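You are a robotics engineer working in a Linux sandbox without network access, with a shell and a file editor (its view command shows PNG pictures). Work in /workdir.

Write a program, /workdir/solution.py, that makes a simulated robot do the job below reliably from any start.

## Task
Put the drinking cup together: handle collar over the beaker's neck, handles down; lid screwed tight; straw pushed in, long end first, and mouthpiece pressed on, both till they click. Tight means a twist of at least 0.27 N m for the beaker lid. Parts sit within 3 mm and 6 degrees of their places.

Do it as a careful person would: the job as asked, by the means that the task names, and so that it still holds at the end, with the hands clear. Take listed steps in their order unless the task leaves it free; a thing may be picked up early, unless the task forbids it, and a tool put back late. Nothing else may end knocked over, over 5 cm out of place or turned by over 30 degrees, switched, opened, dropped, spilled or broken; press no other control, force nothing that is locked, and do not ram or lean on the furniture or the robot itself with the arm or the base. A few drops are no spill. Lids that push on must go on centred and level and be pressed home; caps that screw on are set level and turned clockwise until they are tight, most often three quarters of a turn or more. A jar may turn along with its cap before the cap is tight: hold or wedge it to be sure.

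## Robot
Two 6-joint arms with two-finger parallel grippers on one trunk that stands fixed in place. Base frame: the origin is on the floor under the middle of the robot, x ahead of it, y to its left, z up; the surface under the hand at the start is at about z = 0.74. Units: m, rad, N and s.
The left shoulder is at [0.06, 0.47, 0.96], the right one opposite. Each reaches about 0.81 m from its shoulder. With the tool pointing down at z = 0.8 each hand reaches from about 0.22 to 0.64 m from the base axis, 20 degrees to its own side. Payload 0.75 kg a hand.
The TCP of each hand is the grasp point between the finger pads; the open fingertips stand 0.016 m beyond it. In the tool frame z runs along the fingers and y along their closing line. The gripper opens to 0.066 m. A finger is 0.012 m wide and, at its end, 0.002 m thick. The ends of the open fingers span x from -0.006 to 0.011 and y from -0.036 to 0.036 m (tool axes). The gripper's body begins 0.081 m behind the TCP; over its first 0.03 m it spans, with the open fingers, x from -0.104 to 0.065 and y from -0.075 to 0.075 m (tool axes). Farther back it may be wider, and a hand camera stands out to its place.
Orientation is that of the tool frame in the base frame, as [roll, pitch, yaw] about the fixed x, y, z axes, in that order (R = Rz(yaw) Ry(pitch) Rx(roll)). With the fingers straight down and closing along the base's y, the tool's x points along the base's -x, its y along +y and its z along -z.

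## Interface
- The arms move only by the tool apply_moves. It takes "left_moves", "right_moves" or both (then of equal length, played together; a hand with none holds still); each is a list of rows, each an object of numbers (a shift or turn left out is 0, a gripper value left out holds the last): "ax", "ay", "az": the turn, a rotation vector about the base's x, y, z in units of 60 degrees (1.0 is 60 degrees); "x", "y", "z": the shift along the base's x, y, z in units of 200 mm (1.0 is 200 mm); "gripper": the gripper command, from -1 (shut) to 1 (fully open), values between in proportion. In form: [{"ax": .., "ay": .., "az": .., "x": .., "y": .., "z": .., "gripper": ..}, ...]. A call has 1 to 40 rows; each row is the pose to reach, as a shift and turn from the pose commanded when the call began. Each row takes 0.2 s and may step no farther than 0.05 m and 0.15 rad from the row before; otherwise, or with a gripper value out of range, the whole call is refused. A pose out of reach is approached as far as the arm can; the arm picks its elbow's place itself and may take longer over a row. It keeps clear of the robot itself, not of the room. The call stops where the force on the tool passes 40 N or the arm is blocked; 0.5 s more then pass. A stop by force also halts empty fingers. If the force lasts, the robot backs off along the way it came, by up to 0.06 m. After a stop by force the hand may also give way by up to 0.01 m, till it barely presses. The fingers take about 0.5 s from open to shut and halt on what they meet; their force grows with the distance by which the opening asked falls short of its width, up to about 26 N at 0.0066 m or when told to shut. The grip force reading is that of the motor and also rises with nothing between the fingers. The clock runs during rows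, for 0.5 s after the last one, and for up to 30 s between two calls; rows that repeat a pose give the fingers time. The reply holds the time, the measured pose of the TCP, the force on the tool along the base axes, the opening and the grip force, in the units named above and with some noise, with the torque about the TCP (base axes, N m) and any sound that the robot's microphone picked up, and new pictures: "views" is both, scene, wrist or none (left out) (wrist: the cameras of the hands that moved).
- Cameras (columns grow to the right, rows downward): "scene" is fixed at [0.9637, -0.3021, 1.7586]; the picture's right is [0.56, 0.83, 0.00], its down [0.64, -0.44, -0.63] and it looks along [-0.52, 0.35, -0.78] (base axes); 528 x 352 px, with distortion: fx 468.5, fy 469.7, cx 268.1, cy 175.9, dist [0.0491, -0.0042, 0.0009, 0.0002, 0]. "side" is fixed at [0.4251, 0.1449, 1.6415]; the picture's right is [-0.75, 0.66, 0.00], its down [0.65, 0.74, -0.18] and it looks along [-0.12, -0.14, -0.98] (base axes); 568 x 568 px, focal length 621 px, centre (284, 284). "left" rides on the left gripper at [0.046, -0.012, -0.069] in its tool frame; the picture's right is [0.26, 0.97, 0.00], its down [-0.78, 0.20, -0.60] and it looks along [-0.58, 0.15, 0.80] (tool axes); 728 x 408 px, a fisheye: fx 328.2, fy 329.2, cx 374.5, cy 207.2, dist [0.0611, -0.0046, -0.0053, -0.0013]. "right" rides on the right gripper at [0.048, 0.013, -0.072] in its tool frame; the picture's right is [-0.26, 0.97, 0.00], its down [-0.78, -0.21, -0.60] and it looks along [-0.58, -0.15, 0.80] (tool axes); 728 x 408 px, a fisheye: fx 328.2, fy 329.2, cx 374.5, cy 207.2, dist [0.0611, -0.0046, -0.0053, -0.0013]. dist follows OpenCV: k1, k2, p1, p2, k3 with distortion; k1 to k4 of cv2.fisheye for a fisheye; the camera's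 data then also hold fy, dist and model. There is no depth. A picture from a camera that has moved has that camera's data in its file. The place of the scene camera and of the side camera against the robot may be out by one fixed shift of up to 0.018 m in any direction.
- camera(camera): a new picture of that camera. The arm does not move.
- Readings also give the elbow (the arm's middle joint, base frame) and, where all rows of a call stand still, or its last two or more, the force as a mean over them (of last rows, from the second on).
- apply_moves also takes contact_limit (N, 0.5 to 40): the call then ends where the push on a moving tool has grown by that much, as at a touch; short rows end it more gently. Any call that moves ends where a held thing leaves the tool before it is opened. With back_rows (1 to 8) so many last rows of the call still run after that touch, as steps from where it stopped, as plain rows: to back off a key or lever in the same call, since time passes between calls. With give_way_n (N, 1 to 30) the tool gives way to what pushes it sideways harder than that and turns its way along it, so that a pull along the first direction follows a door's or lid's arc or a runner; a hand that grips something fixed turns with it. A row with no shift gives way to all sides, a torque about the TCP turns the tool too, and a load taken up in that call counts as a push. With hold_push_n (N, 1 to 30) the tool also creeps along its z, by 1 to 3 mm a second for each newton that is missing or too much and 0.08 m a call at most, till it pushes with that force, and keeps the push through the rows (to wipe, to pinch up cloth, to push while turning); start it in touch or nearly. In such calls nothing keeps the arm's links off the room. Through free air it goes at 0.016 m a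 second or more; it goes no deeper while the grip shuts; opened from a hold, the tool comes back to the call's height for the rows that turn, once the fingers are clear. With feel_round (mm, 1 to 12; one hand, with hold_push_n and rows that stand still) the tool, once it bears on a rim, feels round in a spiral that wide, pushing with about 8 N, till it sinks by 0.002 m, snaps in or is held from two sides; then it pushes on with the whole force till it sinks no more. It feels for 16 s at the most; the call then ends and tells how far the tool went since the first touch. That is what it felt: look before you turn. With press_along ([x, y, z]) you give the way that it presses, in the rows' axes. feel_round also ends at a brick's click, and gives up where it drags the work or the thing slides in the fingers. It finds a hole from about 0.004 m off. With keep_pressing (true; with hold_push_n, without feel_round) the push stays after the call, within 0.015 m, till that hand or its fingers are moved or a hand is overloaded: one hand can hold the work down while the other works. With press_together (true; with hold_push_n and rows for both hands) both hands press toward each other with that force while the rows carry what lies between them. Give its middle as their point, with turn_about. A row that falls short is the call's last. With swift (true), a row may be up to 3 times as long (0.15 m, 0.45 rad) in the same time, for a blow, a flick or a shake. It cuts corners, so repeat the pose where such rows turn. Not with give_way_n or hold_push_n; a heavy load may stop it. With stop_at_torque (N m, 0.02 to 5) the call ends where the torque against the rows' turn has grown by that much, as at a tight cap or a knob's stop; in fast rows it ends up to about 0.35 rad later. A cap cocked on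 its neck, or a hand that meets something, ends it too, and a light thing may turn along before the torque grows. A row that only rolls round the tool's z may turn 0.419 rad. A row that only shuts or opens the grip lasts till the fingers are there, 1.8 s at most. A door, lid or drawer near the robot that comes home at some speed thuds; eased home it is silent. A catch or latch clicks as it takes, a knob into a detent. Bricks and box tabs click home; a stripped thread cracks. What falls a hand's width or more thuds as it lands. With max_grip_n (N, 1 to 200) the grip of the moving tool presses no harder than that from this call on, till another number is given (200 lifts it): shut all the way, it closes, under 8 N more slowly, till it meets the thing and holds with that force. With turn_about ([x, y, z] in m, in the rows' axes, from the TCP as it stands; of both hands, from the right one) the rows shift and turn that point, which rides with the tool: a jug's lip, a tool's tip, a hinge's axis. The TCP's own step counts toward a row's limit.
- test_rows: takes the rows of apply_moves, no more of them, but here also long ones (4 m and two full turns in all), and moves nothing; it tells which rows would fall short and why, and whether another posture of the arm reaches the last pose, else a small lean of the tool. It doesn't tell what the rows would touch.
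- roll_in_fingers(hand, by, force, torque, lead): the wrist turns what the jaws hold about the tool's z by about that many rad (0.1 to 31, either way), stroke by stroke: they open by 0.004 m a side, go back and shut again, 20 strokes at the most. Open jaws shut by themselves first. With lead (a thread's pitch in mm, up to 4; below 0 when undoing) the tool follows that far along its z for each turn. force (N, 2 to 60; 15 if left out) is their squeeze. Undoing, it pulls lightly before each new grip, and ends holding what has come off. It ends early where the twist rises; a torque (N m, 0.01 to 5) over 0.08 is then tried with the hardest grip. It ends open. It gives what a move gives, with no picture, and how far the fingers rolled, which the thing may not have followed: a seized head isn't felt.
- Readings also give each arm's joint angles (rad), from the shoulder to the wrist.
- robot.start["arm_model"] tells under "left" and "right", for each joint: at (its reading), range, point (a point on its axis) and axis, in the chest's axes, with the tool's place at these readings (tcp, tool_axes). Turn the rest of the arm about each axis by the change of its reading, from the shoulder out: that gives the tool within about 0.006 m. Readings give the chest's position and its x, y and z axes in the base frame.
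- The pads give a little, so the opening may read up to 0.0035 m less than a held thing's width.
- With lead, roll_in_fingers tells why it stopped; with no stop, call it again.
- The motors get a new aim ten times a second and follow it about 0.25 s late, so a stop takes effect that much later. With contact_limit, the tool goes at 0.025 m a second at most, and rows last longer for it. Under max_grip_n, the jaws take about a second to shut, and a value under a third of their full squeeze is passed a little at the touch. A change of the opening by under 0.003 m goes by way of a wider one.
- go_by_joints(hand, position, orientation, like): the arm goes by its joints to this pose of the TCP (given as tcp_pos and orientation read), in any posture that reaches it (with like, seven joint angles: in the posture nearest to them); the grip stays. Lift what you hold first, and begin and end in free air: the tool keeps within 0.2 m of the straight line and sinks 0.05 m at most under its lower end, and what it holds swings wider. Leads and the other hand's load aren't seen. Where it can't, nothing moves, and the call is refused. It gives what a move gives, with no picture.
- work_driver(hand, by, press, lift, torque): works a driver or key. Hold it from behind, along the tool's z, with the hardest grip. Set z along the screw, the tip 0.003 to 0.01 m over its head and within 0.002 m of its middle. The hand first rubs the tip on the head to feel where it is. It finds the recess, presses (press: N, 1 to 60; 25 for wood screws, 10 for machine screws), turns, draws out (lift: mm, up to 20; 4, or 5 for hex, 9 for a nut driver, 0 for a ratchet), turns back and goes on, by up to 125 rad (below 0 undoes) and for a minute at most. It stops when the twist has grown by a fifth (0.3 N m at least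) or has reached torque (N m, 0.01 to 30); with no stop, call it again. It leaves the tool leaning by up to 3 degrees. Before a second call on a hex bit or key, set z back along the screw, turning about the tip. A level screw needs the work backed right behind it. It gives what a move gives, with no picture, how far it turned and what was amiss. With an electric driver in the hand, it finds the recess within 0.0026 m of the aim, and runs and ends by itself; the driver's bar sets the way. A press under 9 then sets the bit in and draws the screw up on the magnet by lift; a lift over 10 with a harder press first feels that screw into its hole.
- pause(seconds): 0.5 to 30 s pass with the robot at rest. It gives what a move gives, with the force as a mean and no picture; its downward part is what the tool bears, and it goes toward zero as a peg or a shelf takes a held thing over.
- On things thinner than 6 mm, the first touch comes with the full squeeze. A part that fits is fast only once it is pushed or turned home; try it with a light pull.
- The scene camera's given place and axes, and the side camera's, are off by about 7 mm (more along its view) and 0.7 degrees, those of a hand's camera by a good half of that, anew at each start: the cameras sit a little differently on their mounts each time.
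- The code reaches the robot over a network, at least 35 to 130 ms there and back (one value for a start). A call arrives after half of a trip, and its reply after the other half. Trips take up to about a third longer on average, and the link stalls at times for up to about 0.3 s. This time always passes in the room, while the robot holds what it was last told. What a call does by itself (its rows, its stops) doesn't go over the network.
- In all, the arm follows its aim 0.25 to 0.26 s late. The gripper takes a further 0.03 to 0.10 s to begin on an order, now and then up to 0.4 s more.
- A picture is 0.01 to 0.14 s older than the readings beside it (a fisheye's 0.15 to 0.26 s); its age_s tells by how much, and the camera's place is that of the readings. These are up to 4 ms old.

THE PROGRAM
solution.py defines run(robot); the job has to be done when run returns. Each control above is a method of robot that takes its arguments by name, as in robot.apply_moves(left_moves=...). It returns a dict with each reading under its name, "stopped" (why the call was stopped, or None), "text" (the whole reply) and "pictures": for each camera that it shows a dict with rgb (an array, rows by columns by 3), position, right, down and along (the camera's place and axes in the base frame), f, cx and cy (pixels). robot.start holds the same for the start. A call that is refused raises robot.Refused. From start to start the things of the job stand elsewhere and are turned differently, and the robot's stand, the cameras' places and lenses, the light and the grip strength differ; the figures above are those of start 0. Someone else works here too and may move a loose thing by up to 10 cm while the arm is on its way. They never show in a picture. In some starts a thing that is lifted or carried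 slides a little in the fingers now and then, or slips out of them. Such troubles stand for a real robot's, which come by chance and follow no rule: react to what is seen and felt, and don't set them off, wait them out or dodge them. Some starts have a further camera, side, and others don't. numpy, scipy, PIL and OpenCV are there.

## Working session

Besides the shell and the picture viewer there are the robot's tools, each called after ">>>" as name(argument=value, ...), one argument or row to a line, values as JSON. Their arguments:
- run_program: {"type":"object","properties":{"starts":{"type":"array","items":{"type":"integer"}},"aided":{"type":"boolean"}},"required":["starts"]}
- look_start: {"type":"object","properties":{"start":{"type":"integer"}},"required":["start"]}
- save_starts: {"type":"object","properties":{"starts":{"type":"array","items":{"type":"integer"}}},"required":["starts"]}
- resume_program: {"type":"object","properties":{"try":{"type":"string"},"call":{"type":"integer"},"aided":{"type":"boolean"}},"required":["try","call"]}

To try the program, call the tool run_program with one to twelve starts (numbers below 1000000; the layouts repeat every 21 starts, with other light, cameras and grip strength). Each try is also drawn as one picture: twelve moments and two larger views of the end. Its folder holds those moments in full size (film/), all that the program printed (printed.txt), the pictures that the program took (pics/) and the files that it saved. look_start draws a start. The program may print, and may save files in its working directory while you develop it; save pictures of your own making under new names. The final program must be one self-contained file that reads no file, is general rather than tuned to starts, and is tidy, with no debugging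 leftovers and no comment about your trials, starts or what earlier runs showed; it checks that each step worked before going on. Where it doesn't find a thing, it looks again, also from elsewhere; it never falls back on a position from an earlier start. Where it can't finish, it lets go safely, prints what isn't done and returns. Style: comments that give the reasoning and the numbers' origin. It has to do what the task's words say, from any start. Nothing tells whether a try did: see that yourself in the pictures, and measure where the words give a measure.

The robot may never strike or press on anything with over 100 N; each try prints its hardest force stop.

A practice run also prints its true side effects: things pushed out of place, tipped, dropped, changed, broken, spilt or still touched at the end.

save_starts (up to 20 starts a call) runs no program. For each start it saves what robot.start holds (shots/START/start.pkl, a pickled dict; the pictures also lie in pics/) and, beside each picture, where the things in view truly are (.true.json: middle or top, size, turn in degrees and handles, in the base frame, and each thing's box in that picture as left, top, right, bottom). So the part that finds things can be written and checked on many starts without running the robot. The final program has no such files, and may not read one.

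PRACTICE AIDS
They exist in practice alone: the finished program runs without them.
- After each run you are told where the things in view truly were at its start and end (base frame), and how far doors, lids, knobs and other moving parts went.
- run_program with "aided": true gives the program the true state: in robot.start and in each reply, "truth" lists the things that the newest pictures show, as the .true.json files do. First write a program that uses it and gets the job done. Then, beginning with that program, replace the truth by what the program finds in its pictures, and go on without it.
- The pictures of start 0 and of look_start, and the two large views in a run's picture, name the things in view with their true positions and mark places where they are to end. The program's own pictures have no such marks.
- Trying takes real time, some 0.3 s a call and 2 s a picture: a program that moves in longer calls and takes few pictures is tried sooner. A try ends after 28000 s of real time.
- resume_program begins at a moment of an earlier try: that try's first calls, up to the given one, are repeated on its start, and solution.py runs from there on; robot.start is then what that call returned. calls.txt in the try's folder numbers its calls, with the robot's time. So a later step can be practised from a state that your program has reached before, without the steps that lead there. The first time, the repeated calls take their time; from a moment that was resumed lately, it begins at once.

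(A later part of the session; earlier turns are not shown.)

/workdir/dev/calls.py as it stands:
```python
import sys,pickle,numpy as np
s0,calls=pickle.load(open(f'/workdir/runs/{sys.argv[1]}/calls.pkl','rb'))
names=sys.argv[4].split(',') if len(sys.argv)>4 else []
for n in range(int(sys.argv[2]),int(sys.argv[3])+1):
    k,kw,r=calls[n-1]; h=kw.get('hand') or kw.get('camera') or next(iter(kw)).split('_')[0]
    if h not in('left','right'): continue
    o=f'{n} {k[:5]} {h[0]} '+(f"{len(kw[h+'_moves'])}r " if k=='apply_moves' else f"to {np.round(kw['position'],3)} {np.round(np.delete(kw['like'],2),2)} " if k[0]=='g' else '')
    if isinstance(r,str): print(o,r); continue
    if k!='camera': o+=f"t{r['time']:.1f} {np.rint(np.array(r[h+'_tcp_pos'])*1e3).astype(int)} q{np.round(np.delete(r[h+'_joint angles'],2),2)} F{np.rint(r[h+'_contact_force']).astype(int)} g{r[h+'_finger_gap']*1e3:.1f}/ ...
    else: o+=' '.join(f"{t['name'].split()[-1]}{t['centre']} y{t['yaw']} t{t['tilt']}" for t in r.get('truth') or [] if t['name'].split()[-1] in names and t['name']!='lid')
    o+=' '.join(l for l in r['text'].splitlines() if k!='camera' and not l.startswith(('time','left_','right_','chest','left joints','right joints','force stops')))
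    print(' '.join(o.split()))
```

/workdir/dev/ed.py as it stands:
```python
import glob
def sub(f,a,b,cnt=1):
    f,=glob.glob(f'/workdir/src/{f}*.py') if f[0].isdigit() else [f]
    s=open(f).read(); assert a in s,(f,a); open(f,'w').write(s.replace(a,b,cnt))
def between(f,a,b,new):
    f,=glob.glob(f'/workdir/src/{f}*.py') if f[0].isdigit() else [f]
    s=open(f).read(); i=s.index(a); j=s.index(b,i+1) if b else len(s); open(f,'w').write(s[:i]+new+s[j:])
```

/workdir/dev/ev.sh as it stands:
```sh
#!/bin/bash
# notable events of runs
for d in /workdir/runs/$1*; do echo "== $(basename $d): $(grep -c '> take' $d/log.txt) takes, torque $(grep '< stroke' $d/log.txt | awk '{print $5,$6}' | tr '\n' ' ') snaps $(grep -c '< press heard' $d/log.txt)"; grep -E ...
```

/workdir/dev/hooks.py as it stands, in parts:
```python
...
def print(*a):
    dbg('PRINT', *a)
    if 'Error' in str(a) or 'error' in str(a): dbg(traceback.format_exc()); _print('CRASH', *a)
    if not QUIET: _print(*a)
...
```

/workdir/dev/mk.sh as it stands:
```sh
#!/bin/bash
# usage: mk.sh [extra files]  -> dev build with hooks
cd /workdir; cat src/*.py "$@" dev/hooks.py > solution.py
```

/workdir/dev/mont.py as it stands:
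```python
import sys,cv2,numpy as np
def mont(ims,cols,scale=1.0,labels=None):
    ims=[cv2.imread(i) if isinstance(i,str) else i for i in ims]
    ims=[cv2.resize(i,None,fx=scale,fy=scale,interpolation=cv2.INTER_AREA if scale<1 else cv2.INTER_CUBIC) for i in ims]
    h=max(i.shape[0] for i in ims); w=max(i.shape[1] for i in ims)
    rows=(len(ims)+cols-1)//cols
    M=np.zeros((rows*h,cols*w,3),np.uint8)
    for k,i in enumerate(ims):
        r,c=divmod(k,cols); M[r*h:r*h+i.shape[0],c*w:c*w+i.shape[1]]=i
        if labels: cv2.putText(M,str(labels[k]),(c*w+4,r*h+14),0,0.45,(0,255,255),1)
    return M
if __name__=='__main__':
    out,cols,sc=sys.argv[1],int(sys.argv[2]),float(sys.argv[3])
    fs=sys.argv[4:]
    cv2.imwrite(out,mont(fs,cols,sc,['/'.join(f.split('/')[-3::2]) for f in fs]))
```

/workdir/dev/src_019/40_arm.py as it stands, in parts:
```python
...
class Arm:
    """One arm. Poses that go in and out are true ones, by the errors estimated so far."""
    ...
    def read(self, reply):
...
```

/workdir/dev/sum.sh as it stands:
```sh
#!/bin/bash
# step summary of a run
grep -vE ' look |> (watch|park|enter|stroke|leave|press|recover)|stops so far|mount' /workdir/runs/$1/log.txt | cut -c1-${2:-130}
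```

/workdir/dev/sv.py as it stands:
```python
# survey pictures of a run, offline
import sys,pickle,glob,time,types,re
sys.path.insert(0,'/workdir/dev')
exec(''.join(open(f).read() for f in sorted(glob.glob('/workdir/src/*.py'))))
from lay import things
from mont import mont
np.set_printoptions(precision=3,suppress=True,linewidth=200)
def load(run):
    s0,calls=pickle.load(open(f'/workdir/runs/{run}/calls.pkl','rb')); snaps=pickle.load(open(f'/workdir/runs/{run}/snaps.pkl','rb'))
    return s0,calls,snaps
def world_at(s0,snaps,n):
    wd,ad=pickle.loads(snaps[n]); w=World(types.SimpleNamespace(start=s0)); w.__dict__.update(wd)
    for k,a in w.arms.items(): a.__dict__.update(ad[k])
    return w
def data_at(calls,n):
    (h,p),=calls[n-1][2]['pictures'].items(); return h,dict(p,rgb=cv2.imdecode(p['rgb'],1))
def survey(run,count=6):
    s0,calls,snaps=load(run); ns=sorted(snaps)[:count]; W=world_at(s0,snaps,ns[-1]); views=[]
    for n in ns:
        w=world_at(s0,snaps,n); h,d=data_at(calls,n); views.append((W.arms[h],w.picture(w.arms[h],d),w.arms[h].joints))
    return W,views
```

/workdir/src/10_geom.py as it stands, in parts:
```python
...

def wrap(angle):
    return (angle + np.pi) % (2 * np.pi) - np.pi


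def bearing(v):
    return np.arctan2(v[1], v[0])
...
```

View /workdir/runs/021_start113/film.png

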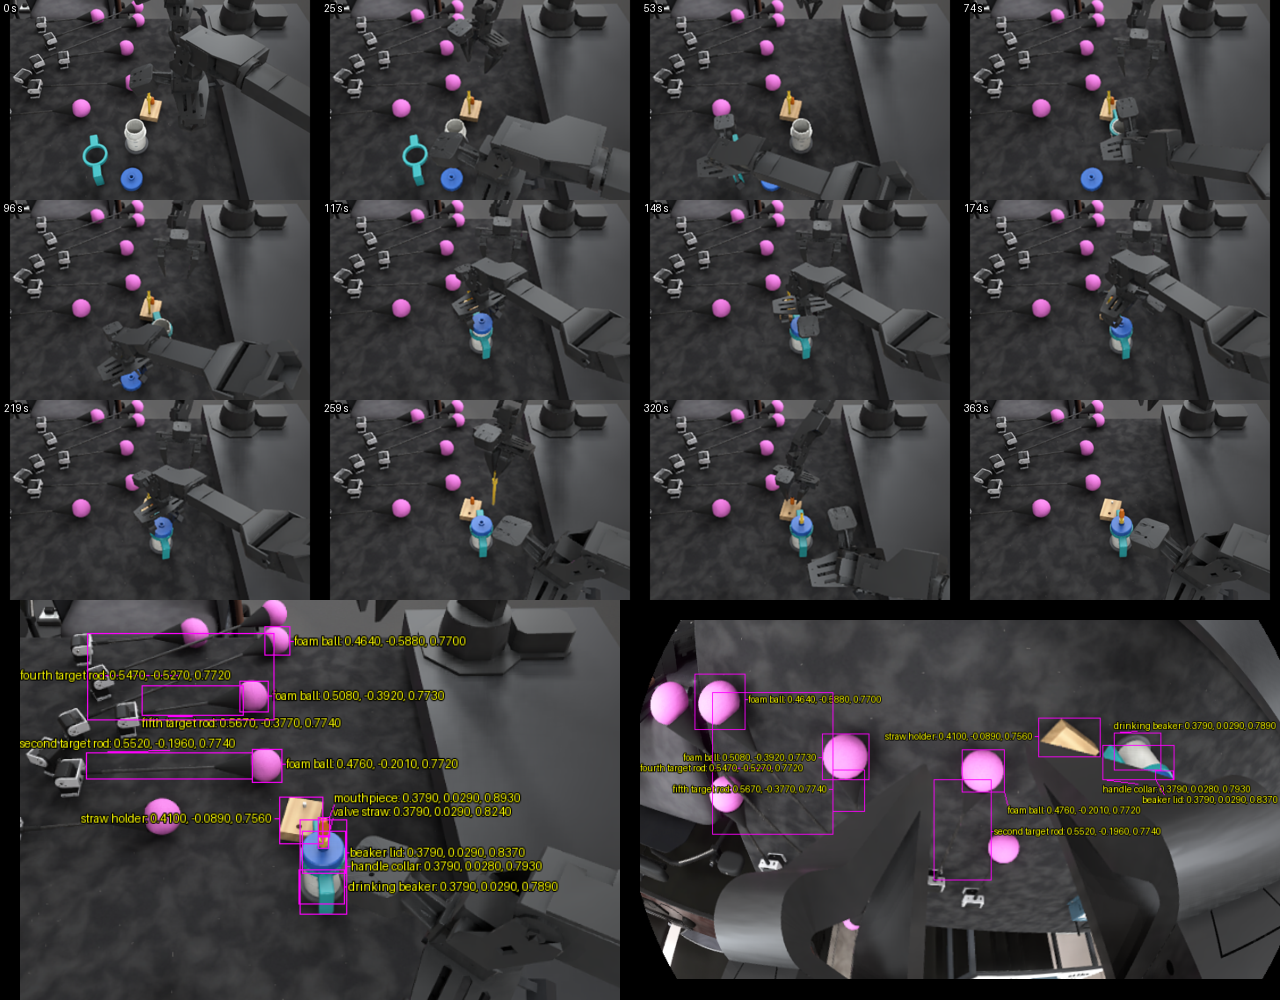

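```bash
cd /workdir && cat > dev/tw.py <<'E'
exec(open('/workdir/dev/sv.py').read())
for d in sorted(glob.glob(f'/workdir/runs/{sys.argv[1]}*')):
    s0,calls=pickle.load(open(d+'/calls.pkl','rb')); L=open(d+'/log.txt').read()
    a=[(int(n),h) for n,h in re.findall(r'\[(\d+) \d+s\] > stroke (\w+)',L)]; b=[int(n) for n in re.findall(r'\[(\d+) \d+s\] < stroke',L)]
    free=[]
    for (n0,h),n1 in zip(a,b):
        A=Arm(types.SimpleNamespace(start=s0),h); T=[]
        for n in range(n0+1,n1+3):
            r=calls[n-1][2]
            if isinstance(r,str) or h+'_wrist_torque' not in r: continue
            A.read(r); T.append((A.joints[5]*A.side,A.twist))
        free+=[t for _,t in T[1:-6]]
    print(d[-8:],f'free {np.median(free):.2f}±{np.std(free):.2f} grip {A.squeeze:.0f} |',' '.join(f'{q:.2f}:{t:.2f}' for q,t in T[-9:]))
E
OMP_NUM_THREADS=1 python3 dev/tw.py 021; grep -l -i crack runs/*/log.txt runs/*/printed.txt; dev/sum.sh 021_start105 150 | sed -n '/fit mouth/,$p'; sed -n '/^\[6[0-9] /p;/^\[7[0-4] /p' runs/021_start114/log.txt | cut -c1-150; python3 dev/calls.py 021_start114 64 74
```

```text
start105 free 0.02±0.03 grip 30 | 0.01:0.02 0.32:0.04 0.61:-0.02 0.92:0.03 1.21:-0.02 1.49:0.20 1.55:0.34 1.60:0.48 1.61:0.42
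start106 free 0.08±0.02 grip 32 | -0.31:0.05 -0.01:0.11 0.29:0.07 0.59:0.10 0.89:0.07 1.19:0.12 1.46:0.41 1.50:0.60 1.52:0.54
start107 free 0.06±0.05 grip 33 | 0.27:0.12 0.58:0.12 0.88:0.11 1.18:0.07 1.46:0.21 1.53:0.25 1.59:0.28 1.64:0.50 1.65:0.47
start108 free 0.07±0.03 grip 26 | -0.02:0.07 0.28:0.10 0.58:0.05 0.89:0.03 1.18:0.10 1.45:0.44 1.51:0.42 1.58:0.50 1.59:0.42
start109 free 0.08±0.02 grip 28 | -0.31:0.11 -0.01:0.09 0.30:0.10 0.60:0.16 0.90:0.10 1.20:0.05 1.46:0.41 1.51:0.65 1.52:0.53
start110 free 0.04±0.02 grip 32 | -0.30:0.08 -0.00:0.02 0.30:0.04 0.59:0.09 0.90:0.02 1.20:0.05 1.47:0.23 1.53:0.44 1.53:0.36
start111 free 0.04±0.03 grip 32 | -0.31:0.06 -0.01:0.06 0.29:0.06 0.58:0.07 0.89:0.06 1.19:0.04 1.45:0.32 1.52:0.44 1.53:0.35
start112 free 0.08±0.03 grip 22 | -0.32:0.06 -0.03:0.05 0.28:0.11 0.58:0.03 0.88:0.04 1.18:0.02 1.44:0.40 1.50:0.47 1.51:0.41
start113 free 0.10±0.03 grip 31 | -0.02:0.11 0.28:0.14 0.58:0.13 0.88:0.08 1.18:0.11 1.45:0.29 1.51:0.43 1.57:0.54 1.58:0.46
start114 free 0.02±0.05 grip 32 | 0.01:-0.08 0.31:-0.01 0.61:-0.02 0.91:0.05 1.21:0.02 1.48:0.26 1.54:0.37 1.59:0.55 1.60:0.45
start115 free 0.08±0.03 grip 24 | -0.02:0.11 0.29:0.09 0.59:0.08 0.89:0.09 1.19:0.06 1.46:0.30 1.51:0.44 1.57:0.56 1.59:0.52
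[229 307s] > fit mouthpiece right 
[248 324s] < enter False None
[257 331s] < enter False None
[268 339s] < enter True None
[270 342s]   TEXT apply_moves heard: snap
[271 343s] < press heard: snap
[276 347s] < leave [-0.5 -0.1 139.2] 0.25 None None
[276 347s] > inspect
[280 352s] < inspect col[-0.2 0. 23. ]0.4 lid[-0.5 -0.4 83.7]0.1 str[-0.2 -0.1 18.2]0.2 mou[-0.5 -0.3 138.4]1.6
[64 78s] look lr bea 167/182 col 315/323 lid 36/36 str 46/48 0.4s
[64 78s] < leave [-0. 0.7 22.7] 0.23 None None
[64 78s] > take lid left c0.1 p0 w62
[67 84s] look l col 9/10 lid 282/285 hol 57/57 str 21/25 mou 36/36 0.4s
[69 85s] look l lid 314/316 hol 55/55 str 13/18 mou 21/21 0.2s
[73 90s] PRINT Setback: the fingers didn't get round the lid
[73 90s] > recover
64 camer r
65 apply l 16r t82.4 [459 225 806] q[ 0.57 0.6 1.57 -0.05 0.96 -1.49] F[-1 1 2] g41.7/0
66 apply l 2r t83.5 [459 225 806] q[ 0.57 0.6 1.57 -0.05 0.96 -1.49] F[0 0 1] g65.8/0
67 camer l
68 apply l 4r t85.3 [461 224 788] q[ 0.56 0.64 1.57 -0.04 0.92 -1.51] F[-6 3 3] g65.8/0
69 camer l
70 apply l 3r t86.7 [463 223 781] q[ 0.56 0.65 1.56 -0.04 0.91 -1.51] F[-6 4 3] g65.8/0
71 apply l 2r t87.7 [462 223 780] q[ 0.56 0.66 1.56 -0.04 0.91 -1.51] F[-2 2 1] g65.8/0
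72 apply l 2r t88.7 [461 224 779] q[ 0.56 0.66 1.56 -0.04 0.92 -1.51] F[-7 5 3] g65.8/0
73 apply l 5r t90.2 [464 222 773] q[ 0.56 0.67 1.56 -0.04 0.89 -1.51] F[-4 3 27] g65.9/1
74 go_by l to [0.469 0.218 0.784] [ 0.56 0.65 1.56 -0.04 0.89 -1.51] t91.0 [463 222 774] q[ 0.56 0.67 1.56 -0.04 0.89 -1.51] F[-1 2 3] g65.8/0
```

```bash
cd /workdir && cat > /tmp/e.py <<'E'
exec(open('/workdir/dev/ed.py').read())
sub('10','''def wrap(angle):
    return (angle + np.pi) % (2 * np.pi) - np.pi


''','')
E
grep -c "def wrap" src/10_geom.py && python3 /tmp/e.py; python3 dev/lint.py; dev/mk.sh
```

```text
1
blank runs 0 lines 2040
```

>>> run_program(
  starts=[116,117,118,119,120,121,122,123,124,125],
)

```text
start 116: the program ran to its end; ended at 401 s after 304 calls; force stops 0; side effects: none; picture: runs/022_start116/film.png
truly, at the start (base frame, m): drinking beaker middle [0.48, 0.063, 0.789], turned 146.0 degrees; handle collar middle [0.658, 0.107, 0.771], turned 158.0 degrees; beaker lid middle [0.38, 0.217, 0.753], turned 140.0 degrees; valve straw middle [0.319, -0.054, 0.808], turned -71.0 degrees; mouthpiece middle [0.333, -0.096, 0.778], turned -71.0 degrees; straw holder middle [0.326, -0.075, 0.756], turned -71.0 degrees; foam ball middle [0.476, -0.201, 0.772], turned -87.0 degrees; second target rod middle [0.552, -0.196, 0.774], turned to -0.0 degrees (shut 0.0, open 8.0); foam ball middle [0.641, -0.087, 0.772], turned -83.0 degrees; tumbler middle [0.445, 0.33, 0.786], turned -90.0 degrees; foam ball middle [0.508, -0.392, 0.773], turned -75.0 degrees; lid middle [0.58, 0.33, 0.9], turned -60.0 degrees; fifth target rod middle [0.567, -0.377, 0.774], turned to 0.0 degrees (shut 0.0, open 8.0)
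truly, at the end (base frame, m): drinking beaker middle [0.287, 0.082, 0.789], turned 145.0 degrees; handle collar middle [0.287, 0.082, 0.793], turned 84.0 degrees; beaker lid middle [0.287, 0.082, 0.837], turned -49.0 degrees; valve straw middle [0.287, 0.082, 0.824], turned -70.0 degrees; mouthpiece middle [0.287, 0.082, 0.893], turned -49.0 degrees; tumbler middle [0.445, 0.33, 0.786], turned -90.0 degrees; lid middle [0.58, 0.33, 0.9], turned -60.0 degrees; foam ball middle [0.476, -0.201, 0.772], turned -87.0 degrees; foam ball middle [0.508, -0.392, 0.773], turned -75.0 degrees; wooden peg middle [0.43, 0.5, 0.77], turned -90.0 degrees; straw holder middle [0.326, -0.075, 0.756], turned -71.0 degrees; travel mug middle [0.58, 0.33, 0.816], turned -60.0 degrees; second target rod middle [0.552, -0.196, 0.774], turned to -0.0 degrees (shut 0.0, open 8.0); fifth target rod middle [0.567, -0.377, 0.774], turned to 0.0 degrees (shut 0.0, open 8.0); wooden peg middle [0.43, 0.57, 0.77], turned -90.0 degrees; wooden peg middle [0.564, 0.482, 0.776], turned -90.0 degrees
truly, parts that move: second target rod turns from 0 (shut) to 8 (open) degrees: -0 at the start, -0 to -0 on the way, -0 at the end; fifth target rod turns from 0 (shut) to 8 (open) degrees: 0 at the start, 0 to 0 on the way, 0 at the end; first target rod turns from 0 (shut) to 8 (open) degrees: -0 at the start, -0 to -0 on the way, -0 at the end; fourth target rod turns from 0 (shut) to 8 (open) degrees: 0 at the start, 0 to 0 on the way, 0 at the end; seventh target button slides from 0 (shut) to 3 (open) mm: -0 at the start, -0 to -0 on the way, -0 at the end; sixth target button slides from 0 (shut) to 3 (open) mm: -0 at the start, -0 to -0 on the way, -0 at the end; first servo bracket turns from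 -2 (shut) to 90 (open) degrees: -1.6 at the start, -1.6 to -1.6 on the way, -1.6 at the end

start 117: the program ran to its end; ended at 390 s after 297 calls; force stops 0; side effects: none; picture: runs/022_start117/film.png
truly, at the start (base frame, m): drinking beaker middle [0.394, 0.027, 0.789], turned -105.0 degrees; handle collar middle [0.568, 0.072, 0.771], turned 25.0 degrees; beaker lid middle [0.414, 0.181, 0.753], turned -31.0 degrees; valve straw middle [0.496, -0.07, 0.808], turned -94.0 degrees; mouthpiece middle [0.493, -0.114, 0.778], turned -94.0 degrees; foam ball middle [0.476, -0.201, 0.772], turned -87.0 degrees; straw holder middle [0.494, -0.092, 0.756], turned -94.0 degrees; second target rod middle [0.552, -0.196, 0.774], turned to -0.0 degrees (shut 0.0, open 8.0); foam ball middle [0.508, -0.392, 0.773], turned -75.0 degrees; fifth target rod middle [0.567, -0.377, 0.774], turned to 0.0 degrees (shut 0.0, open 8.0); foam ball middle [0.641, -0.087, 0.772], turned -83.0 degrees; lid middle [0.58, 0.33, 0.9], turned -60.0 degrees; tumbler middle [0.445, 0.33, 0.786], turned -90.0 degrees; first target rod middle [0.701, -0.08, 0.774], turned to -0.0 degrees (shut 0.0, open 8.0); travel mug middle [0.58, 0.33, 0.816], turned -60.0 degrees; fifth servo bracket middle [0.735, -0.334, 0.779], turned to -1.4 degrees (shut -1.0, open 90.0)
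truly, at the end (base frame, m): drinking beaker middle [0.392, 0.031, 0.789], turned -109.0 degrees; handle collar middle [0.393, 0.031, 0.793], turned -64.0 degrees; beaker lid middle [0.392, 0.031, 0.837], turned 123.0 degrees; valve straw middle [0.392, 0.031, 0.824], turned -92.0 degrees; mouthpiece middle [0.392, 0.031, 0.893], turned -137.0 degrees; tumbler middle [0.445, 0.33, 0.786], turned -90.0 degrees; lid middle [0.58, 0.33, 0.9], turned -60.0 degrees; foam ball middle [0.476, -0.201, 0.772], turned -87.0 degrees; foam ball middle [0.508, -0.392, 0.773], turned -75.0 degrees; wooden peg middle [0.43, 0.5, 0.77], turned -90.0 degrees; travel mug middle [0.58, 0.33, 0.816], turned -60.0 degrees; second target rod middle [0.552, -0.196, 0.774], turned to -0.0 degrees (shut 0.0, open 8.0); fifth target rod middle [0.567, -0.377, 0.774], turned to 0.0 degrees (shut 0.0, open 8.0); wooden peg middle [0.43, 0.57, 0.77], turned -90.0 degrees; straw holder middle [0.495, -0.092, 0.756], turned -93.0 degrees; wooden peg middle [0.564, 0.482, 0.776], turned -90.0 degrees
truly, parts that move: second target rod turns from 0 (shut) to 8 (open) degrees: -0 at the start, -0 to -0 on the way, -0 at the end; fifth target rod turns from 0 (shut) to 8 (open) degrees: 0 at the start, 0 to 0 on the way, 0 at the end; first target rod turns from 0 (shut) to 8 (open) degrees: -0 at the start, -0 to -0 on the way, -0 at the end; fifth servo bracket turns from -1 (shut) to 90 (open) degrees: -1.4 at the start, -1.4 to -1.4 on the way, -1.4 at the end; fourth target rod turns from 0 (shut) to 8 (open) degrees: 0 at the start, 0 to 0 on the way, 0 at the end; first servo bracket turns from -2 (shut) to 90 (open) degrees: -1.6 at the start, -1.6 to -1.6 on the way, -1.6 at the end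; sixth target rod turns from 0 (shut) to 8 (open) degrees: 0 at the start, 0 to 0 on the way, 0 at the end; second servo bracket turns from -1 (shut) to 90 (open) degrees: -1.2 at the start, -1.2 to -1.2 on the way, -1.2 at the end

start 118: the program ran to its end; ended at 380 s after 298 calls; force stops 0; side effects: none; picture: runs/022_start118/film.png
truly, at the start (base frame, m): drinking beaker middle [0.352, -0.084, 0.789], turned -4.0 degrees; handle collar middle [0.581, 0.191, 0.771], turned -9.0 degrees; beaker lid middle [0.456, 0.213, 0.753], turned 20.0 degrees; valve straw middle [0.474, 0.053, 0.808], turned -53.0 degrees; mouthpiece middle [0.501, 0.018, 0.778], turned -53.0 degrees; foam ball middle [0.476, -0.101, 0.772], turned -87.0 degrees; lid middle [0.58, 0.43, 0.9], turned -60.0 degrees; tumbler middle [0.445, 0.43, 0.786], turned -90.0 degrees; straw holder middle [0.488, 0.036, 0.756], turned -53.0 degrees; second target rod middle [0.552, -0.096, 0.774], turned to -0.0 degrees (shut 0.0, open 8.0); foam ball middle [0.508, -0.292, 0.773], turned -75.0 degrees; travel mug middle [0.58, 0.43, 0.816], turned -60.0 degrees; fifth target rod middle [0.567, -0.277, 0.774], turned to 0.0 degrees (shut 0.0, open 8.0); foam ball middle [0.641, 0.013, 0.772], turned -83.0 degrees
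truly, at the end (base frame, m): drinking beaker middle [0.349, -0.086, 0.789], turned -16.0 degrees; handle collar middle [0.349, -0.086, 0.793], turned -31.0 degrees; beaker lid middle [0.349, -0.086, 0.837], turned 122.0 degrees; valve straw middle [0.349, -0.086, 0.824], turned -44.0 degrees; mouthpiece middle [0.349, -0.086, 0.893], turned -120.0 degrees; tumbler middle [0.445, 0.43, 0.786], turned -90.0 degrees; foam ball middle [0.508, -0.292, 0.773], turned -75.0 degrees; lid middle [0.58, 0.43, 0.9], turned -60.0 degrees; foam ball middle [0.465, -0.488, 0.77], turned -53.0 degrees; fifth target rod middle [0.567, -0.277, 0.774], turned to 0.0 degrees (shut 0.0, open 8.0); foam ball middle [0.476, -0.101, 0.772], turned -87.0 degrees; travel mug middle [0.58, 0.43, 0.816], turned -60.0 degrees; fourth target rod middle [0.547, -0.427, 0.772], turned to 0.0 degrees (shut 0.0, open 8.0); foam ball middle [0.47, -0.577, 0.783], turned -57.0 degrees; second target rod middle [0.552, -0.096, 0.774], turned to -0.0 degrees (shut 0.0, open 8.0); wooden peg middle [0.43, 0.6, 0.77], turned -90.0 degrees
truly, parts that move: second target rod turns from 0 (shut) to 8 (open) degrees: -0 at the start, -0 to -0 on the way, -0 at the end; fifth target rod turns from 0 (shut) to 8 (open) degrees: 0 at the start, 0 to 0 on the way, 0 at the end; first target rod turns from 0 (shut) to 8 (open) degrees: -0 at the start, -0 to -0 on the way, -0 at the end; fourth target rod turns from 0 (shut) to 8 (open) degrees: 0 at the start, 0 to 0 on the way, 0 at the end; sixth target rod turns from 0 (shut) to 8 (open) degrees: 0 at the start, 0 to 0 on the way, 0 at the end; fifth servo bracket turns from -1 (shut) to 90 (open) degrees: -1.4 at the start, -1.4 to -1.4 on the way, -1.4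 at the end; second servo bracket turns from -1 (shut) to 90 (open) degrees: -1.2 at the start, -1.2 to -1.2 on the way, -1.2 at the end; first servo bracket turns from -2 (shut) to 90 (open) degrees: -1.6 at the start, -1.6 to -1.6 on the way, -1.6 at the end

start 119: the program ran to its end; ended at 406 s after 357 calls; force stops 0; side effects: none; picture: runs/022_start119/film.png
truly, at the start (base frame, m): drinking beaker middle [0.421, 0.036, 0.789], turned 91.0 degrees; handle collar middle [0.586, 0.086, 0.771], turned -66.0 degrees; beaker lid middle [0.448, 0.169, 0.753], turned -169.0 degrees; valve straw middle [0.358, -0.087, 0.808], turned -117.0 degrees; mouthpiece middle [0.338, -0.127, 0.778], turned -117.0 degrees; straw holder middle [0.348, -0.107, 0.756], turned -117.0 degrees; foam ball middle [0.476, -0.201, 0.772], turned -87.0 degrees; second target rod middle [0.552, -0.196, 0.774], turned to -0.0 degrees (shut 0.0, open 8.0); lid middle [0.58, 0.33, 0.9], turned -60.0 degrees; tumbler middle [0.445, 0.33, 0.786], turned -90.0 degrees; foam ball middle [0.641, -0.087, 0.772], turned -83.0 degrees; travel mug middle [0.58, 0.33, 0.816], turned -60.0 degrees; foam ball middle [0.508, -0.392, 0.773], turned -75.0 degrees; fifth target rod middle [0.567, -0.377, 0.774], turned to 0.0 degrees (shut 0.0, open 8.0); first target rod middle [0.701, -0.08, 0.774], turned to -0.0 degrees (shut 0.0, open 8.0); wooden peg middle [0.43, 0.5, 0.77], turned -90.0 degrees
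truly, at the end (base frame, m): drinking beaker middle [0.419, 0.038, 0.789], turned 88.0 degrees; handle collar middle [0.419, 0.038, 0.793], turned -67.0 degrees; beaker lid middle [0.419, 0.038, 0.837], turned -4.0 degrees; valve straw middle [0.419, 0.038, 0.824], turned -124.0 degrees; mouthpiece middle [0.419, 0.038, 0.893], turned -119.0 degrees; tumbler middle [0.445, 0.33, 0.786], turned -90.0 degrees; lid middle [0.58, 0.33, 0.9], turned -60.0 degrees; foam ball middle [0.476, -0.201, 0.772], turned -87.0 degrees; straw holder middle [0.35, -0.107, 0.756], turned -116.0 degrees; foam ball middle [0.508, -0.392, 0.773], turned -75.0 degrees; wooden peg middle [0.43, 0.5, 0.77], turned -90.0 degrees; travel mug middle [0.58, 0.33, 0.816], turned -60.0 degrees; second target rod middle [0.552, -0.196, 0.774], turned to -0.0 degrees (shut 0.0, open 8.0); fifth target rod middle [0.567, -0.377, 0.774], turned to 0.0 degrees (shut 0.0, open 8.0); wooden peg middle [0.43, 0.57, 0.77], turned -90.0 degrees; wooden peg middle [0.564, 0.482, 0.776], turned -90.0 degrees
truly, parts that move: second target rod turns from 0 (shut) to 8 (open) degrees: -0 at the start, -0 to -0 on the way, -0 at the end; fifth target rod turns from 0 (shut) to 8 (open) degrees: 0 at the start, 0 to 0 on the way, 0 at the end; first target rod turns from 0 (shut) to 8 (open) degrees: -0 at the start, -0 to -0 on the way, -0 at the end; fifth servo bracket turns from -1 (shut) to 90 (open) degrees: -1.4 at the start, -1.4 to -1.4 on the way, -1.4 at the end; fourth target rod turns from 0 (shut) to 8 (open) degrees: 0 at the start, 0 to 0 on the way, 0 at the end; second servo bracket turns from -1 (shut) to 90 (open) degrees: -1.2 at the start, -1.2 to -1.2 on the way, -1.2 at the end

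start 120: the program ran to its end; ended at 380 s after 321 calls; force stops 0; side effects: none; picture: runs/022_start120/film.png
truly, at the start (base frame, m): drinking beaker middle [0.353, 0.016, 0.789], turned -173.0 degrees; handle collar middle [0.604, 0.085, 0.771], turned 19.0 degrees; beaker lid middle [0.448, 0.173, 0.753], turned -8.0 degrees; valve straw middle [0.469, -0.068, 0.808], turned -81.0 degrees; mouthpiece middle [0.476, -0.112, 0.778], turned -81.0 degrees; foam ball middle [0.476, -0.201, 0.772], turned -87.0 degrees; straw holder middle [0.472, -0.09, 0.756], turned -81.0 degrees; second target rod middle [0.552, -0.196, 0.774], turned to -0.0 degrees (shut 0.0, open 8.0); tumbler middle [0.445, 0.33, 0.786], turned -90.0 degrees; foam ball middle [0.508, -0.392, 0.773], turned -75.0 degrees; lid middle [0.58, 0.33, 0.9], turned -60.0 degrees; fifth target rod middle [0.567, -0.377, 0.774], turned to 0.0 degrees (shut 0.0, open 8.0); foam ball middle [0.641, -0.087, 0.772], turned -83.0 degrees; travel mug middle [0.58, 0.33, 0.816], turned -60.0 degrees; first target rod middle [0.701, -0.08, 0.774], turned to -0.0 degrees (shut 0.0, open 8.0); fifth servo bracket middle [0.735, -0.334, 0.779], turned to -1.4 degrees (shut -1.0, open 90.0)
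truly, at the end (base frame, m): drinking beaker middle [0.351, 0.018, 0.789], turned -175.0 degrees; handle collar middle [0.352, 0.018, 0.793], turned -141.0 degrees; beaker lid middle [0.351, 0.018, 0.837], turned 159.0 degrees; valve straw middle [0.351, 0.018, 0.824], turned -81.0 degrees; mouthpiece middle [0.351, 0.018, 0.893], turned -108.0 degrees; tumbler middle [0.445, 0.33, 0.786], turned -90.0 degrees; lid middle [0.58, 0.33, 0.9], turned -60.0 degrees; foam ball middle [0.476, -0.201, 0.772], turned -87.0 degrees; foam ball middle [0.508, -0.392, 0.773], turned -75.0 degrees; wooden peg middle [0.43, 0.5, 0.77], turned -90.0 degrees; travel mug middle [0.58, 0.33, 0.816], turned -60.0 degrees; second target rod middle [0.552, -0.196, 0.774], turned to -0.0 degrees (shut 0.0, open 8.0); fifth target rod middle [0.567, -0.377, 0.774], turned to 0.0 degrees (shut 0.0, open 8.0); straw holder middle [0.472, -0.09, 0.756], turned -80.0 degrees; wooden peg middle [0.43, 0.57, 0.77], turned -90.0 degrees; wooden peg middle [0.564, 0.482, 0.776], turned -90.0 degrees
truly, parts that move: second target rod turns from 0 (shut) to 8 (open) degrees: -0 at the start, -0 to -0 on the way, -0 at the end; fifth target rod turns from 0 (shut) to 8 (open) degrees: 0 at the start, 0 to 0 on the way, 0 at the end; first target rod turns from 0 (shut) to 8 (open) degrees: -0 at the start, -0 to -0 on the way, -0 at the end; fifth servo bracket turns from -1 (shut) to 90 (open) degrees: -1.4 at the start, -1.4 to -1.4 on the way, -1.4 at the end; first servo bracket turns from -2 (shut) to 90 (open) degrees: -1.6 at the start, -1.6 to -1.6 on the way, -1.6 at the end; fourth target rod turns from 0 (shut) to 8 (open) degrees: 0 at the start, 0 to 0 on the way, 0 at the end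; second servo bracket turns from -1 (shut) to 90 (open) degrees: -1.2 at the start, -1.2 to -1.2 on the way, -1.2 at the end

start 121: the program ran to its end; ended at 335 s after 253 calls; force stops 0; side effects: none; picture: runs/022_start121/film.png
truly, at the start (base frame, m): drinking beaker middle [0.383, -0.029, 0.789], turned -179.0 degrees; handle collar middle [0.603, 0.1, 0.771], turned 128.0 degrees; beaker lid middle [0.46, 0.103, 0.753], turned 13.0 degrees; valve straw middle [0.499, -0.054, 0.808], turned -99.0 degrees; mouthpiece middle [0.492, -0.098, 0.778], turned -99.0 degrees; tumbler middle [0.495, 0.33, 0.786], turned -90.0 degrees; lid middle [0.63, 0.33, 0.9], turned -60.0 degrees; straw holder middle [0.495, -0.076, 0.756], turned -99.0 degrees; foam ball middle [0.526, -0.201, 0.772], turned -87.0 degrees; travel mug middle [0.63, 0.33, 0.816], turned -60.0 degrees; second target rod middle [0.602, -0.196, 0.774], turned to -0.0 degrees (shut 0.0, open 8.0); wooden peg middle [0.48, 0.5, 0.77], turned -90.0 degrees; foam ball middle [0.558, -0.392, 0.773], turned -75.0 degrees; foam ball middle [0.691, -0.087, 0.772], turned -83.0 degrees
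truly, at the end (base frame, m): drinking beaker middle [0.382, -0.033, 0.789], turned 175.0 degrees; handle collar middle [0.383, -0.034, 0.793], turned 126.0 degrees; beaker lid middle [0.382, -0.033, 0.837], turned -178.0 degrees; valve straw middle [0.382, -0.033, 0.824], turned -96.0 degrees; mouthpiece middle [0.382, -0.033, 0.893], turned -122.0 degrees; tumbler middle [0.495, 0.33, 0.786], turned -90.0 degrees; foam ball middle [0.526, -0.201, 0.772], turned -87.0 degrees; lid middle [0.63, 0.33, 0.9], turned -60.0 degrees; foam ball middle [0.558, -0.392, 0.773], turned -75.0 degrees; wooden peg middle [0.48, 0.5, 0.77], turned -90.0 degrees; travel mug middle [0.63, 0.33, 0.816], turned -60.0 degrees; straw holder middle [0.495, -0.076, 0.756], turned -99.0 degrees; second target rod middle [0.602, -0.196, 0.774], turned to -0.0 degrees (shut 0.0, open 8.0); fifth target rod middle [0.617, -0.377, 0.774], turned to 0.0 degrees (shut 0.0, open 8.0); wooden peg middle [0.48, 0.57, 0.77], turned -90.0 degrees; foam ball middle [0.515, -0.588, 0.77], turned -53.0 degrees
truly, parts that move: second target rod turns from 0 (shut) to 8 (open) degrees: -0 at the start, -0 to -0 on the way, -0 at the end; first target rod turns from 0 (shut) to 8 (open) degrees: -0 at the start, -0 to -0 on the way, -0 at the end; fifth target rod turns from 0 (shut) to 8 (open) degrees: 0 at the start, 0 to 0 on the way, 0 at the end; fourth target rod turns from 0 (shut) to 8 (open) degrees: 0 at the start, 0 to 0 on the way, 0 at the end; seventh target button slides from 0 (shut) to 3 (open) mm: -0 at the start, -0 to -0 on the way, -0 at the end; second servo bracket turns from -1 (shut) to 90 (open) degrees: -1.2 at the start, -1.2 to -1.2 on the way, -1.2 at the end; fifth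 servo bracket turns from -1 (shut) to 90 (open) degrees: -1.4 at the start, -1.4 to -1.4 on the way, -1.4 at the end

start 122: the program ran to its end; ended at 398 s after 299 calls; force stops 0; side effects: none; picture: runs/022_start122/film.png
truly, at the start (base frame, m): drinking beaker middle [0.377, 0.111, 0.789], turned 65.0 degrees; handle collar middle [0.637, 0.175, 0.771], turned 125.0 degrees; beaker lid middle [0.452, 0.232, 0.753], turned 15.0 degrees; valve straw middle [0.32, 0.001, 0.808], turned -117.0 degrees; mouthpiece middle [0.3, -0.038, 0.778], turned -117.0 degrees; straw holder middle [0.31, -0.019, 0.756], turned -117.0 degrees; foam ball middle [0.476, -0.151, 0.772], turned -87.0 degrees; second target rod middle [0.552, -0.146, 0.774], turned to -0.0 degrees (shut 0.0, open 8.0); lid middle [0.58, 0.38, 0.9], turned -60.0 degrees; tumbler middle [0.445, 0.38, 0.786], turned -90.0 degrees; travel mug middle [0.58, 0.38, 0.816], turned -60.0 degrees; foam ball middle [0.508, -0.342, 0.773], turned -75.0 degrees; foam ball middle [0.641, -0.037, 0.772], turned -83.0 degrees; fifth target rod middle [0.567, -0.327, 0.774], turned to 0.0 degrees (shut 0.0, open 8.0); first target rod middle [0.701, -0.03, 0.774], turned to -0.0 degrees (shut 0.0, open 8.0); wooden peg middle [0.43, 0.55, 0.77], turned -90.0 degrees
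truly, at the end (base frame, m): drinking beaker middle [0.376, 0.115, 0.789], turned 63.0 degrees; handle collar middle [0.376, 0.115, 0.793], turned -29.0 degrees; beaker lid middle [0.376, 0.115, 0.837], turned -168.0 degrees; valve straw middle [0.376, 0.115, 0.824], turned -109.0 degrees; mouthpiece middle [0.376, 0.115, 0.893], turned -107.0 degrees; tumbler middle [0.445, 0.38, 0.786], turned -90.0 degrees; lid middle [0.58, 0.38, 0.9], turned -60.0 degrees; foam ball middle [0.508, -0.342, 0.773], turned -75.0 degrees; foam ball middle [0.476, -0.151, 0.772], turned -87.0 degrees; travel mug middle [0.58, 0.38, 0.816], turned -60.0 degrees; fifth target rod middle [0.567, -0.327, 0.774], turned to 0.0 degrees (shut 0.0, open 8.0); wooden peg middle [0.43, 0.55, 0.77], turned -90.0 degrees; second target rod middle [0.552, -0.146, 0.774], turned to -0.0 degrees (shut 0.0, open 8.0); foam ball middle [0.465, -0.538, 0.77], turned -53.0 degrees; straw holder middle [0.31, -0.019, 0.756], turned -116.0 degrees; fourth target rod middle [0.547, -0.477, 0.772], turned to 0.0 degrees (shut 0.0, open 8.0)
truly, parts that move: second target rod turns from 0 (shut) to 8 (open) degrees: -0 at the start, -0 to -0 on the way, -0 at the end; fifth target rod turns from 0 (shut) to 8 (open) degrees: 0 at the start, 0 to 0 on the way, 0 at the end; first target rod turns from 0 (shut) to 8 (open) degrees: -0 at the start, -0 to -0 on the way, -0 at the end; fourth target rod turns from 0 (shut) to 8 (open) degrees: 0 at the start, 0 to 0 on the way, 0 at the end; speed dial turns from -40 (shut) to 40 (open) degrees: 40 at the start, 40 to 40 on the way, 40 at the end; fifth target button slides from 0 (shut) to 3 (open) mm: -0 at the start, -0 to -0 on the way, -0 at the end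; seventh target button slides from 0 (shut) to 3 (open) mm: -0 at the start, -0 to -0 on the way, -0 at the end; second servo bracket turns from -1 (shut) to 90 (open) degrees: -1.2 at the start, -1.2 to -1.2 on the way, -1.2 at the end

start 123: the program ran to its end; ended at 401 s after 307 calls; force stops 0; side effects: none; picture: runs/022_start123/film.png
truly, at the start (base frame, m): drinking beaker middle [0.445, -0.031, 0.789], turned -96.0 degrees; handle collar middle [0.612, 0.072, 0.771], turned 114.0 degrees; beaker lid middle [0.381, 0.104, 0.753], turned 34.0 degrees; valve straw middle [0.472, -0.113, 0.808], turned -76.0 degrees; mouthpiece middle [0.482, -0.156, 0.778], turned -76.0 degrees; tumbler middle [0.445, 0.28, 0.786], turned -90.0 degrees; lid middle [0.58, 0.28, 0.9], turned -60.0 degrees; travel mug middle [0.58, 0.28, 0.816], turned -60.0 degrees; straw holder middle [0.477, -0.135, 0.756], turned -76.0 degrees; foam ball middle [0.476, -0.251, 0.772], turned -87.0 degrees; wooden peg middle [0.43, 0.45, 0.77], turned -90.0 degrees; second target rod middle [0.552, -0.246, 0.774], turned to -0.0 degrees (shut 0.0, open 8.0)
truly, at the end (base frame, m): drinking beaker middle [0.3, -0.046, 0.789], turned -109.0 degrees; handle collar middle [0.301, -0.047, 0.793], turned 69.0 degrees; beaker lid middle [0.3, -0.046, 0.837], turned -158.0 degrees; valve straw middle [0.3, -0.046, 0.824], turned -66.0 degrees; mouthpiece middle [0.3, -0.046, 0.893], turned -79.0 degrees; tumbler middle [0.445, 0.28, 0.786], turned -90.0 degrees; lid middle [0.58, 0.28, 0.9], turned -60.0 degrees; foam ball middle [0.476, -0.251, 0.772], turned -87.0 degrees; wooden peg middle [0.43, 0.45, 0.77], turned -90.0 degrees; travel mug middle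 [0.58, 0.28, 0.816], turned -60.0 degrees; foam ball middle [0.508, -0.442, 0.773], turned -75.0 degrees; wooden peg middle [0.43, 0.52, 0.77], turned -90.0 degrees; second target rod middle [0.552, -0.246, 0.774], turned to -0.0 degrees (shut 0.0, open 8.0); straw holder middle [0.477, -0.135, 0.756], turned -76.0 degrees; wooden peg middle [0.564, 0.432, 0.776], turned -90.0 degrees; fifth target rod middle [0.567, -0.427, 0.774], turned to 0.0 degrees (shut 0.0, open 8.0)
truly, parts that move: second target rod turns from 0 (shut) to 8 (open) degrees: -0 at the start, -0 to -0 on the way, -0 at the end; first target rod turns from 0 (shut) to 8 (open) degrees: -0 at the start, -0 to -0 on the way, -0 at the end; fifth target rod turns from 0 (shut) to 8 (open) degrees: 0 at the start, 0 to 0 on the way, 0 at the end; sixth target button slides from 0 (shut) to 3 (open) mm: -0 at the start, -0 to -0 on the way, -0 at the end; fifth target button slides from 0 (shut) to 3 (open) mm: -0 at the start, -0 to -0 on the way, -0 at the end; speed dial turns from -40 (shut) to 40 (open) degrees: 40 at the start, 40 to 40 on the way, 40 at the end; fourth target rod turns from 0 (shut) to 8 (open) degrees: 0 at the start, 0 to 0 on the way, 0 at the end; second servo bracket turns from -1 (shut) to 90 (open) degrees: -1.2 at the start, -1.2 to -1.2 on the way, -1.2 at the end

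start 124: the program ran to its end; ended at 428 s after 337 calls; force stops 0; side effects: none; picture: runs/022_start124/film.png
truly, at the start (base frame, m): drinking beaker middle [0.36, -0.006, 0.789], turned -98.0 degrees; handle collar middle [0.508, 0.074, 0.771], turned -150.0 degrees; beaker lid middle [0.452, 0.187, 0.753], turned -77.0 degrees; valve straw middle [0.336, -0.096, 0.808], turned -65.0 degrees; mouthpiece middle [0.355, -0.136, 0.778], turned -65.0 degrees; straw holder middle [0.345, -0.116, 0.756], turned -65.0 degrees; foam ball middle [0.526, -0.251, 0.772], turned -87.0 degrees; second target rod middle [0.602, -0.246, 0.774], turned to -0.0 degrees (shut 0.0, open 8.0); tumbler middle [0.495, 0.28, 0.786], turned -90.0 degrees; lid middle [0.63, 0.28, 0.9], turned -60.0 degrees; foam ball middle [0.691, -0.137, 0.772], turned -83.0 degrees
truly, at the end (base frame, m): drinking beaker middle [0.359, -0.007, 0.789], turned -101.0 degrees; handle collar middle [0.36, -0.008, 0.793], turned 153.0 degrees; beaker lid middle [0.359, -0.007, 0.837], turned 14.0 degrees; valve straw middle [0.359, -0.007, 0.824], turned 0.0 degrees; mouthpiece middle [0.359, -0.007, 0.893], turned -112.0 degrees; tumbler middle [0.495, 0.28, 0.786], turned -90.0 degrees; straw holder middle [0.345, -0.116, 0.756], turned -65.0 degrees; foam ball middle [0.526, -0.251, 0.772], turned -87.0 degrees; lid middle [0.63, 0.28, 0.9], turned -60.0 degrees; foam ball middle [0.558, -0.442, 0.773], turned -75.0 degrees; travel mug middle [0.63, 0.28, 0.816], turned -60.0 degrees; second target rod middle [0.602, -0.246, 0.774], turned to -0.0 degrees (shut 0.0, open 8.0); fifth target rod middle [0.617, -0.427, 0.774], turned to 0.0 degrees (shut 0.0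, open 8.0)
truly, parts that move: second target rod turns from 0 (shut) to 8 (open) degrees: -0 at the start, -0 to -0 on the way, -0 at the end; fifth target rod turns from 0 (shut) to 8 (open) degrees: 0 at the start, 0 to 0 on the way, 0 at the end; first target rod turns from 0 (shut) to 8 (open) degrees: -0 at the start, -0 to -0 on the way, -0 at the end; fourth target rod turns from 0 (shut) to 8 (open) degrees: 0 at the start, 0 to 0 on the way, 0 at the end

start 125: the program ran to its end; ended at 500 s after 408 calls; force stops 0; side effects: none; picture: runs/022_start125/film.png
truly, at the start (base frame, m): drinking beaker middle [0.45, 0.019, 0.789], turned -36.0 degrees; handle collar middle [0.63, 0.106, 0.771], turned 99.0 degrees; beaker lid middle [0.493, 0.206, 0.753], turned -103.0 degrees; valve straw middle [0.322, -0.037, 0.808], turned -123.0 degrees; mouthpiece middle [0.298, -0.074, 0.778], turned -123.0 degrees; lid middle [0.58, 0.33, 0.9], turned -60.0 degrees; tumbler middle [0.445, 0.33, 0.786], turned -90.0 degrees; travel mug middle [0.58, 0.33, 0.816], turned -60.0 degrees; straw holder middle [0.31, -0.056, 0.756], turned -123.0 degrees; foam ball middle [0.476, -0.201, 0.772], turned -87.0 degrees; wooden peg middle [0.43, 0.5, 0.77], turned -90.0 degrees; wooden peg middle [0.564, 0.482, 0.776], turned -90.0 degrees; second target rod middle [0.552, -0.196, 0.774], turned to -0.0 degrees (shut 0.0, open 8.0); wooden peg middle [0.564, 0.53, 0.776], turned -90.0 degrees; peg board middle [0.54, 0.53, 0.753], turned -90.0 degrees; wooden peg middle [0.43, 0.57, 0.77], turned -90.0 degrees
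truly, at the end (base frame, m): drinking beaker middle [0.417, 0.067, 0.789], turned -41.0 degrees; handle collar middle [0.416, 0.067, 0.793], turned 38.0 degrees; beaker lid middle [0.417, 0.067, 0.837], turned 63.0 degrees; valve straw middle [0.417, 0.067, 0.824], turned -116.0 degrees; mouthpiece middle [0.417, 0.067, 0.893], turned -119.0 degrees; tumbler middle [0.445, 0.33, 0.786], turned -90.0 degrees; lid middle [0.58, 0.33, 0.9], turned -60.0 degrees; foam ball middle [0.476, -0.201, 0.772], turned -87.0 degrees; foam ball middle [0.508, -0.392, 0.773], turned -75.0 degrees; wooden peg middle [0.43, 0.5, 0.77], turned -90.0 degrees; travel mug middle [0.58, 0.33, 0.816], turned -60.0 degrees; straw holder middle [0.31, -0.055, 0.756], turned -123.0 degrees; second target rod middle [0.552, -0.196, 0.774], turned to -0.0 degrees (shut 0.0, open 8.0); fifth target rod middle [0.567, -0.377, 0.774], turned to 0.0 degrees (shut 0.0, open 8.0); wooden peg middle [0.43, 0.57, 0.77], turned -90.0 degrees; wooden peg middle [0.564, 0.482, 0.776], turned -90.0 degrees
truly, parts that move: second target rod turns from 0 (shut) to 8 (open) degrees: -0 at the start, -0 to -0 on the way, -0 at the end; fifth target rod turns from 0 (shut) to 8 (open) degrees: 0 at the start, 0 to 0 on the way, 0 at the end; first target rod turns from 0 (shut) to 8 (open) degrees: -0 at the start, -0 to -0 on the way, -0 at the end; fourth target rod turns from 0 (shut) to 8 (open) degrees: 0 at the start, 0 to 0 on the way, 0 at the end; seventh target button slides from 0 (shut) to 3 (open) mm: -0 at the start, -0 to -0 on the way, -0 at the end; sixth target button slides from 0 (shut) to 3 (open) mm: -0 at the start, -0 to -0 on the way, -0 at the end; speed dial turns from -40 (shut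) to 40 (open) degrees: 40 at the start, 40 to 40 on the way, 40 at the end; fifth target button slides from 0 (shut) to 3 (open) mm: -0 at the start, -0 to -0 on the way, -0 at the end
```

```bash
cd /workdir && dev/ev.sh 022 10 | cut -c1-125
```

```text
== 022_start116: 5 takes, torque False 0.05 True 0.45  snaps 2
[32 45s] > set_down beaker 
== 022_start117: 5 takes, torque False 0.10 True 0.51  snaps 2
[34 46s] > set_down collar 
[258 345s] < enter False None
[270 355s] < enter False None
== 022_start118: 5 takes, torque False -0.01 True 0.45  snaps 2
[236 294s] > set_down mouthpiece 
[253 321s] PRINT locate straw 3 ('kept', 'beaker', 1, ([350., -85., 824.])) None
== 022_start119: 4 takes, torque False 0.03 True 0.53  snaps 2
[229 278s] < enter False None
[261 303s] < enter False None
== 022_start120: 4 takes, torque False 0.05 True 0.44  snaps 2
[211 267s] < enter False None
[241 290s] < enter False None
== 022_start121: 4 takes, torque False 0.04 True 0.39  snaps 2
== 022_start122: 6 takes, torque False 0.12 True 0.45  snaps 2
[25 34s] PRINT Setback: the collar isn't where it was
[35 54s] PRINT locate collar 3 ('new', None, 65, ([555., 120., 760.])) None
[49 83s] > set_down collar 
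== 022_start123: 5 takes, torque False 0.15 True 0.40  snaps 2
[36 49s] > set_down beaker 
== 022_start124: 6 takes, torque False 0.09 True 0.41  snaps 2
[207 257s] > put_aside mouthpiece
[223 285s] PRINT locate straw 3 ('kept', 'beaker', 0, ([366., -6., 824.])) None
[229 294s] PRINT locate mouthpiece 3 ('new', None, 111, ([371., -117., 773.])) None
[241 311s] > set_down mouthpiece 
[291 378s] < enter False None
== 022_start125: 7 takes, torque False 0.08 True 0.42  snaps 2
[32 41s] > set_down beaker 
[45 59s] PRINT Setback: the collar isn't where it was
[54 75s] PRINT locate collar 3 ('new', None, 65, ([562., 119., 761.])) None
[71 101s] > set_down collar 
[178 239s] < enter False None
[328 412s] < enter False None
```

```bash
cd /workdir; for r in 118 124; do echo == $r; sed -n '/> take mouthpiece/,/> to_table/p' runs/022_start$r/log.txt | head -12 | cut -c1-150; done
```

```text
== 118
[223 277s] > take mouthpiece left c0.8 p30 w15
[226 282s] look l col 33/39 lid 6/8 hol 81/81 mou 85/85 MISSING {'straw'} 1.0s
[228 284s] look l col 11/18 hol 109/109 mou 90/90 MISSING {'beaker', 'straw'} 0.9s
[230 287s] look l hol 115/115 mou 101/101 MISSING {'beaker', 'straw'} 0.8s
[236 294s] look l col 101/105 lid 37/38 hol 93/93 mou 58/58 MISSING {'straw'} 1.1s
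[236 294s] < take gap 14.10 lean 0.57
[236 294s] > to_table
[253 321s] > take mouthpiece right c0.2 p10 w15
[253 321s] > park left
[257 332s] look r hol 51/57 mou 68/74 bea 24/29 0.2s
[259 334s] look r hol 50/57 mou 85/85 bea 9/9 0.2s
[262 337s] look r hol 45/49 mou 92/92 0.2s
== 124
[196 242s] > take mouthpiece right c0.3 p10 w15
[199 248s] look r bea 40/45 col 125/150 lid 47/47 hol 153/153 str 21/23 mou 85/85 0.2s
[201 250s] look r bea 48/48 col 126/155 lid 6/6 hol 176/176 mou 92/92 0.2s
[204 253s] look r col 111/118 hol 169/169 mou 107/110 MISSING {'straw'} 1.1s
[207 257s] look r bea 6/6 col 105/106 lid 16/16 hol 127/127 mou 52/52 MISSING {'straw'} 0.3s
[207 257s] < take gap 13.70 lean 0.83
[207 257s] > to_table
[229 294s] > take mouthpiece right c5.5 p120 w15
[231 301s] look r col 104/105 hol 141/141 mou 75/77 0.2s
[233 303s] look r col 114/117 lid 10/11 hol 130/130 mou 92/94 0.2s
[236 305s] look r bea 4/5 col 101/106 hol 144/144 mou 111/112 0.2s
[241 311s] look r col 33/33 hol 116/116 mou 52/52 0.2s
```

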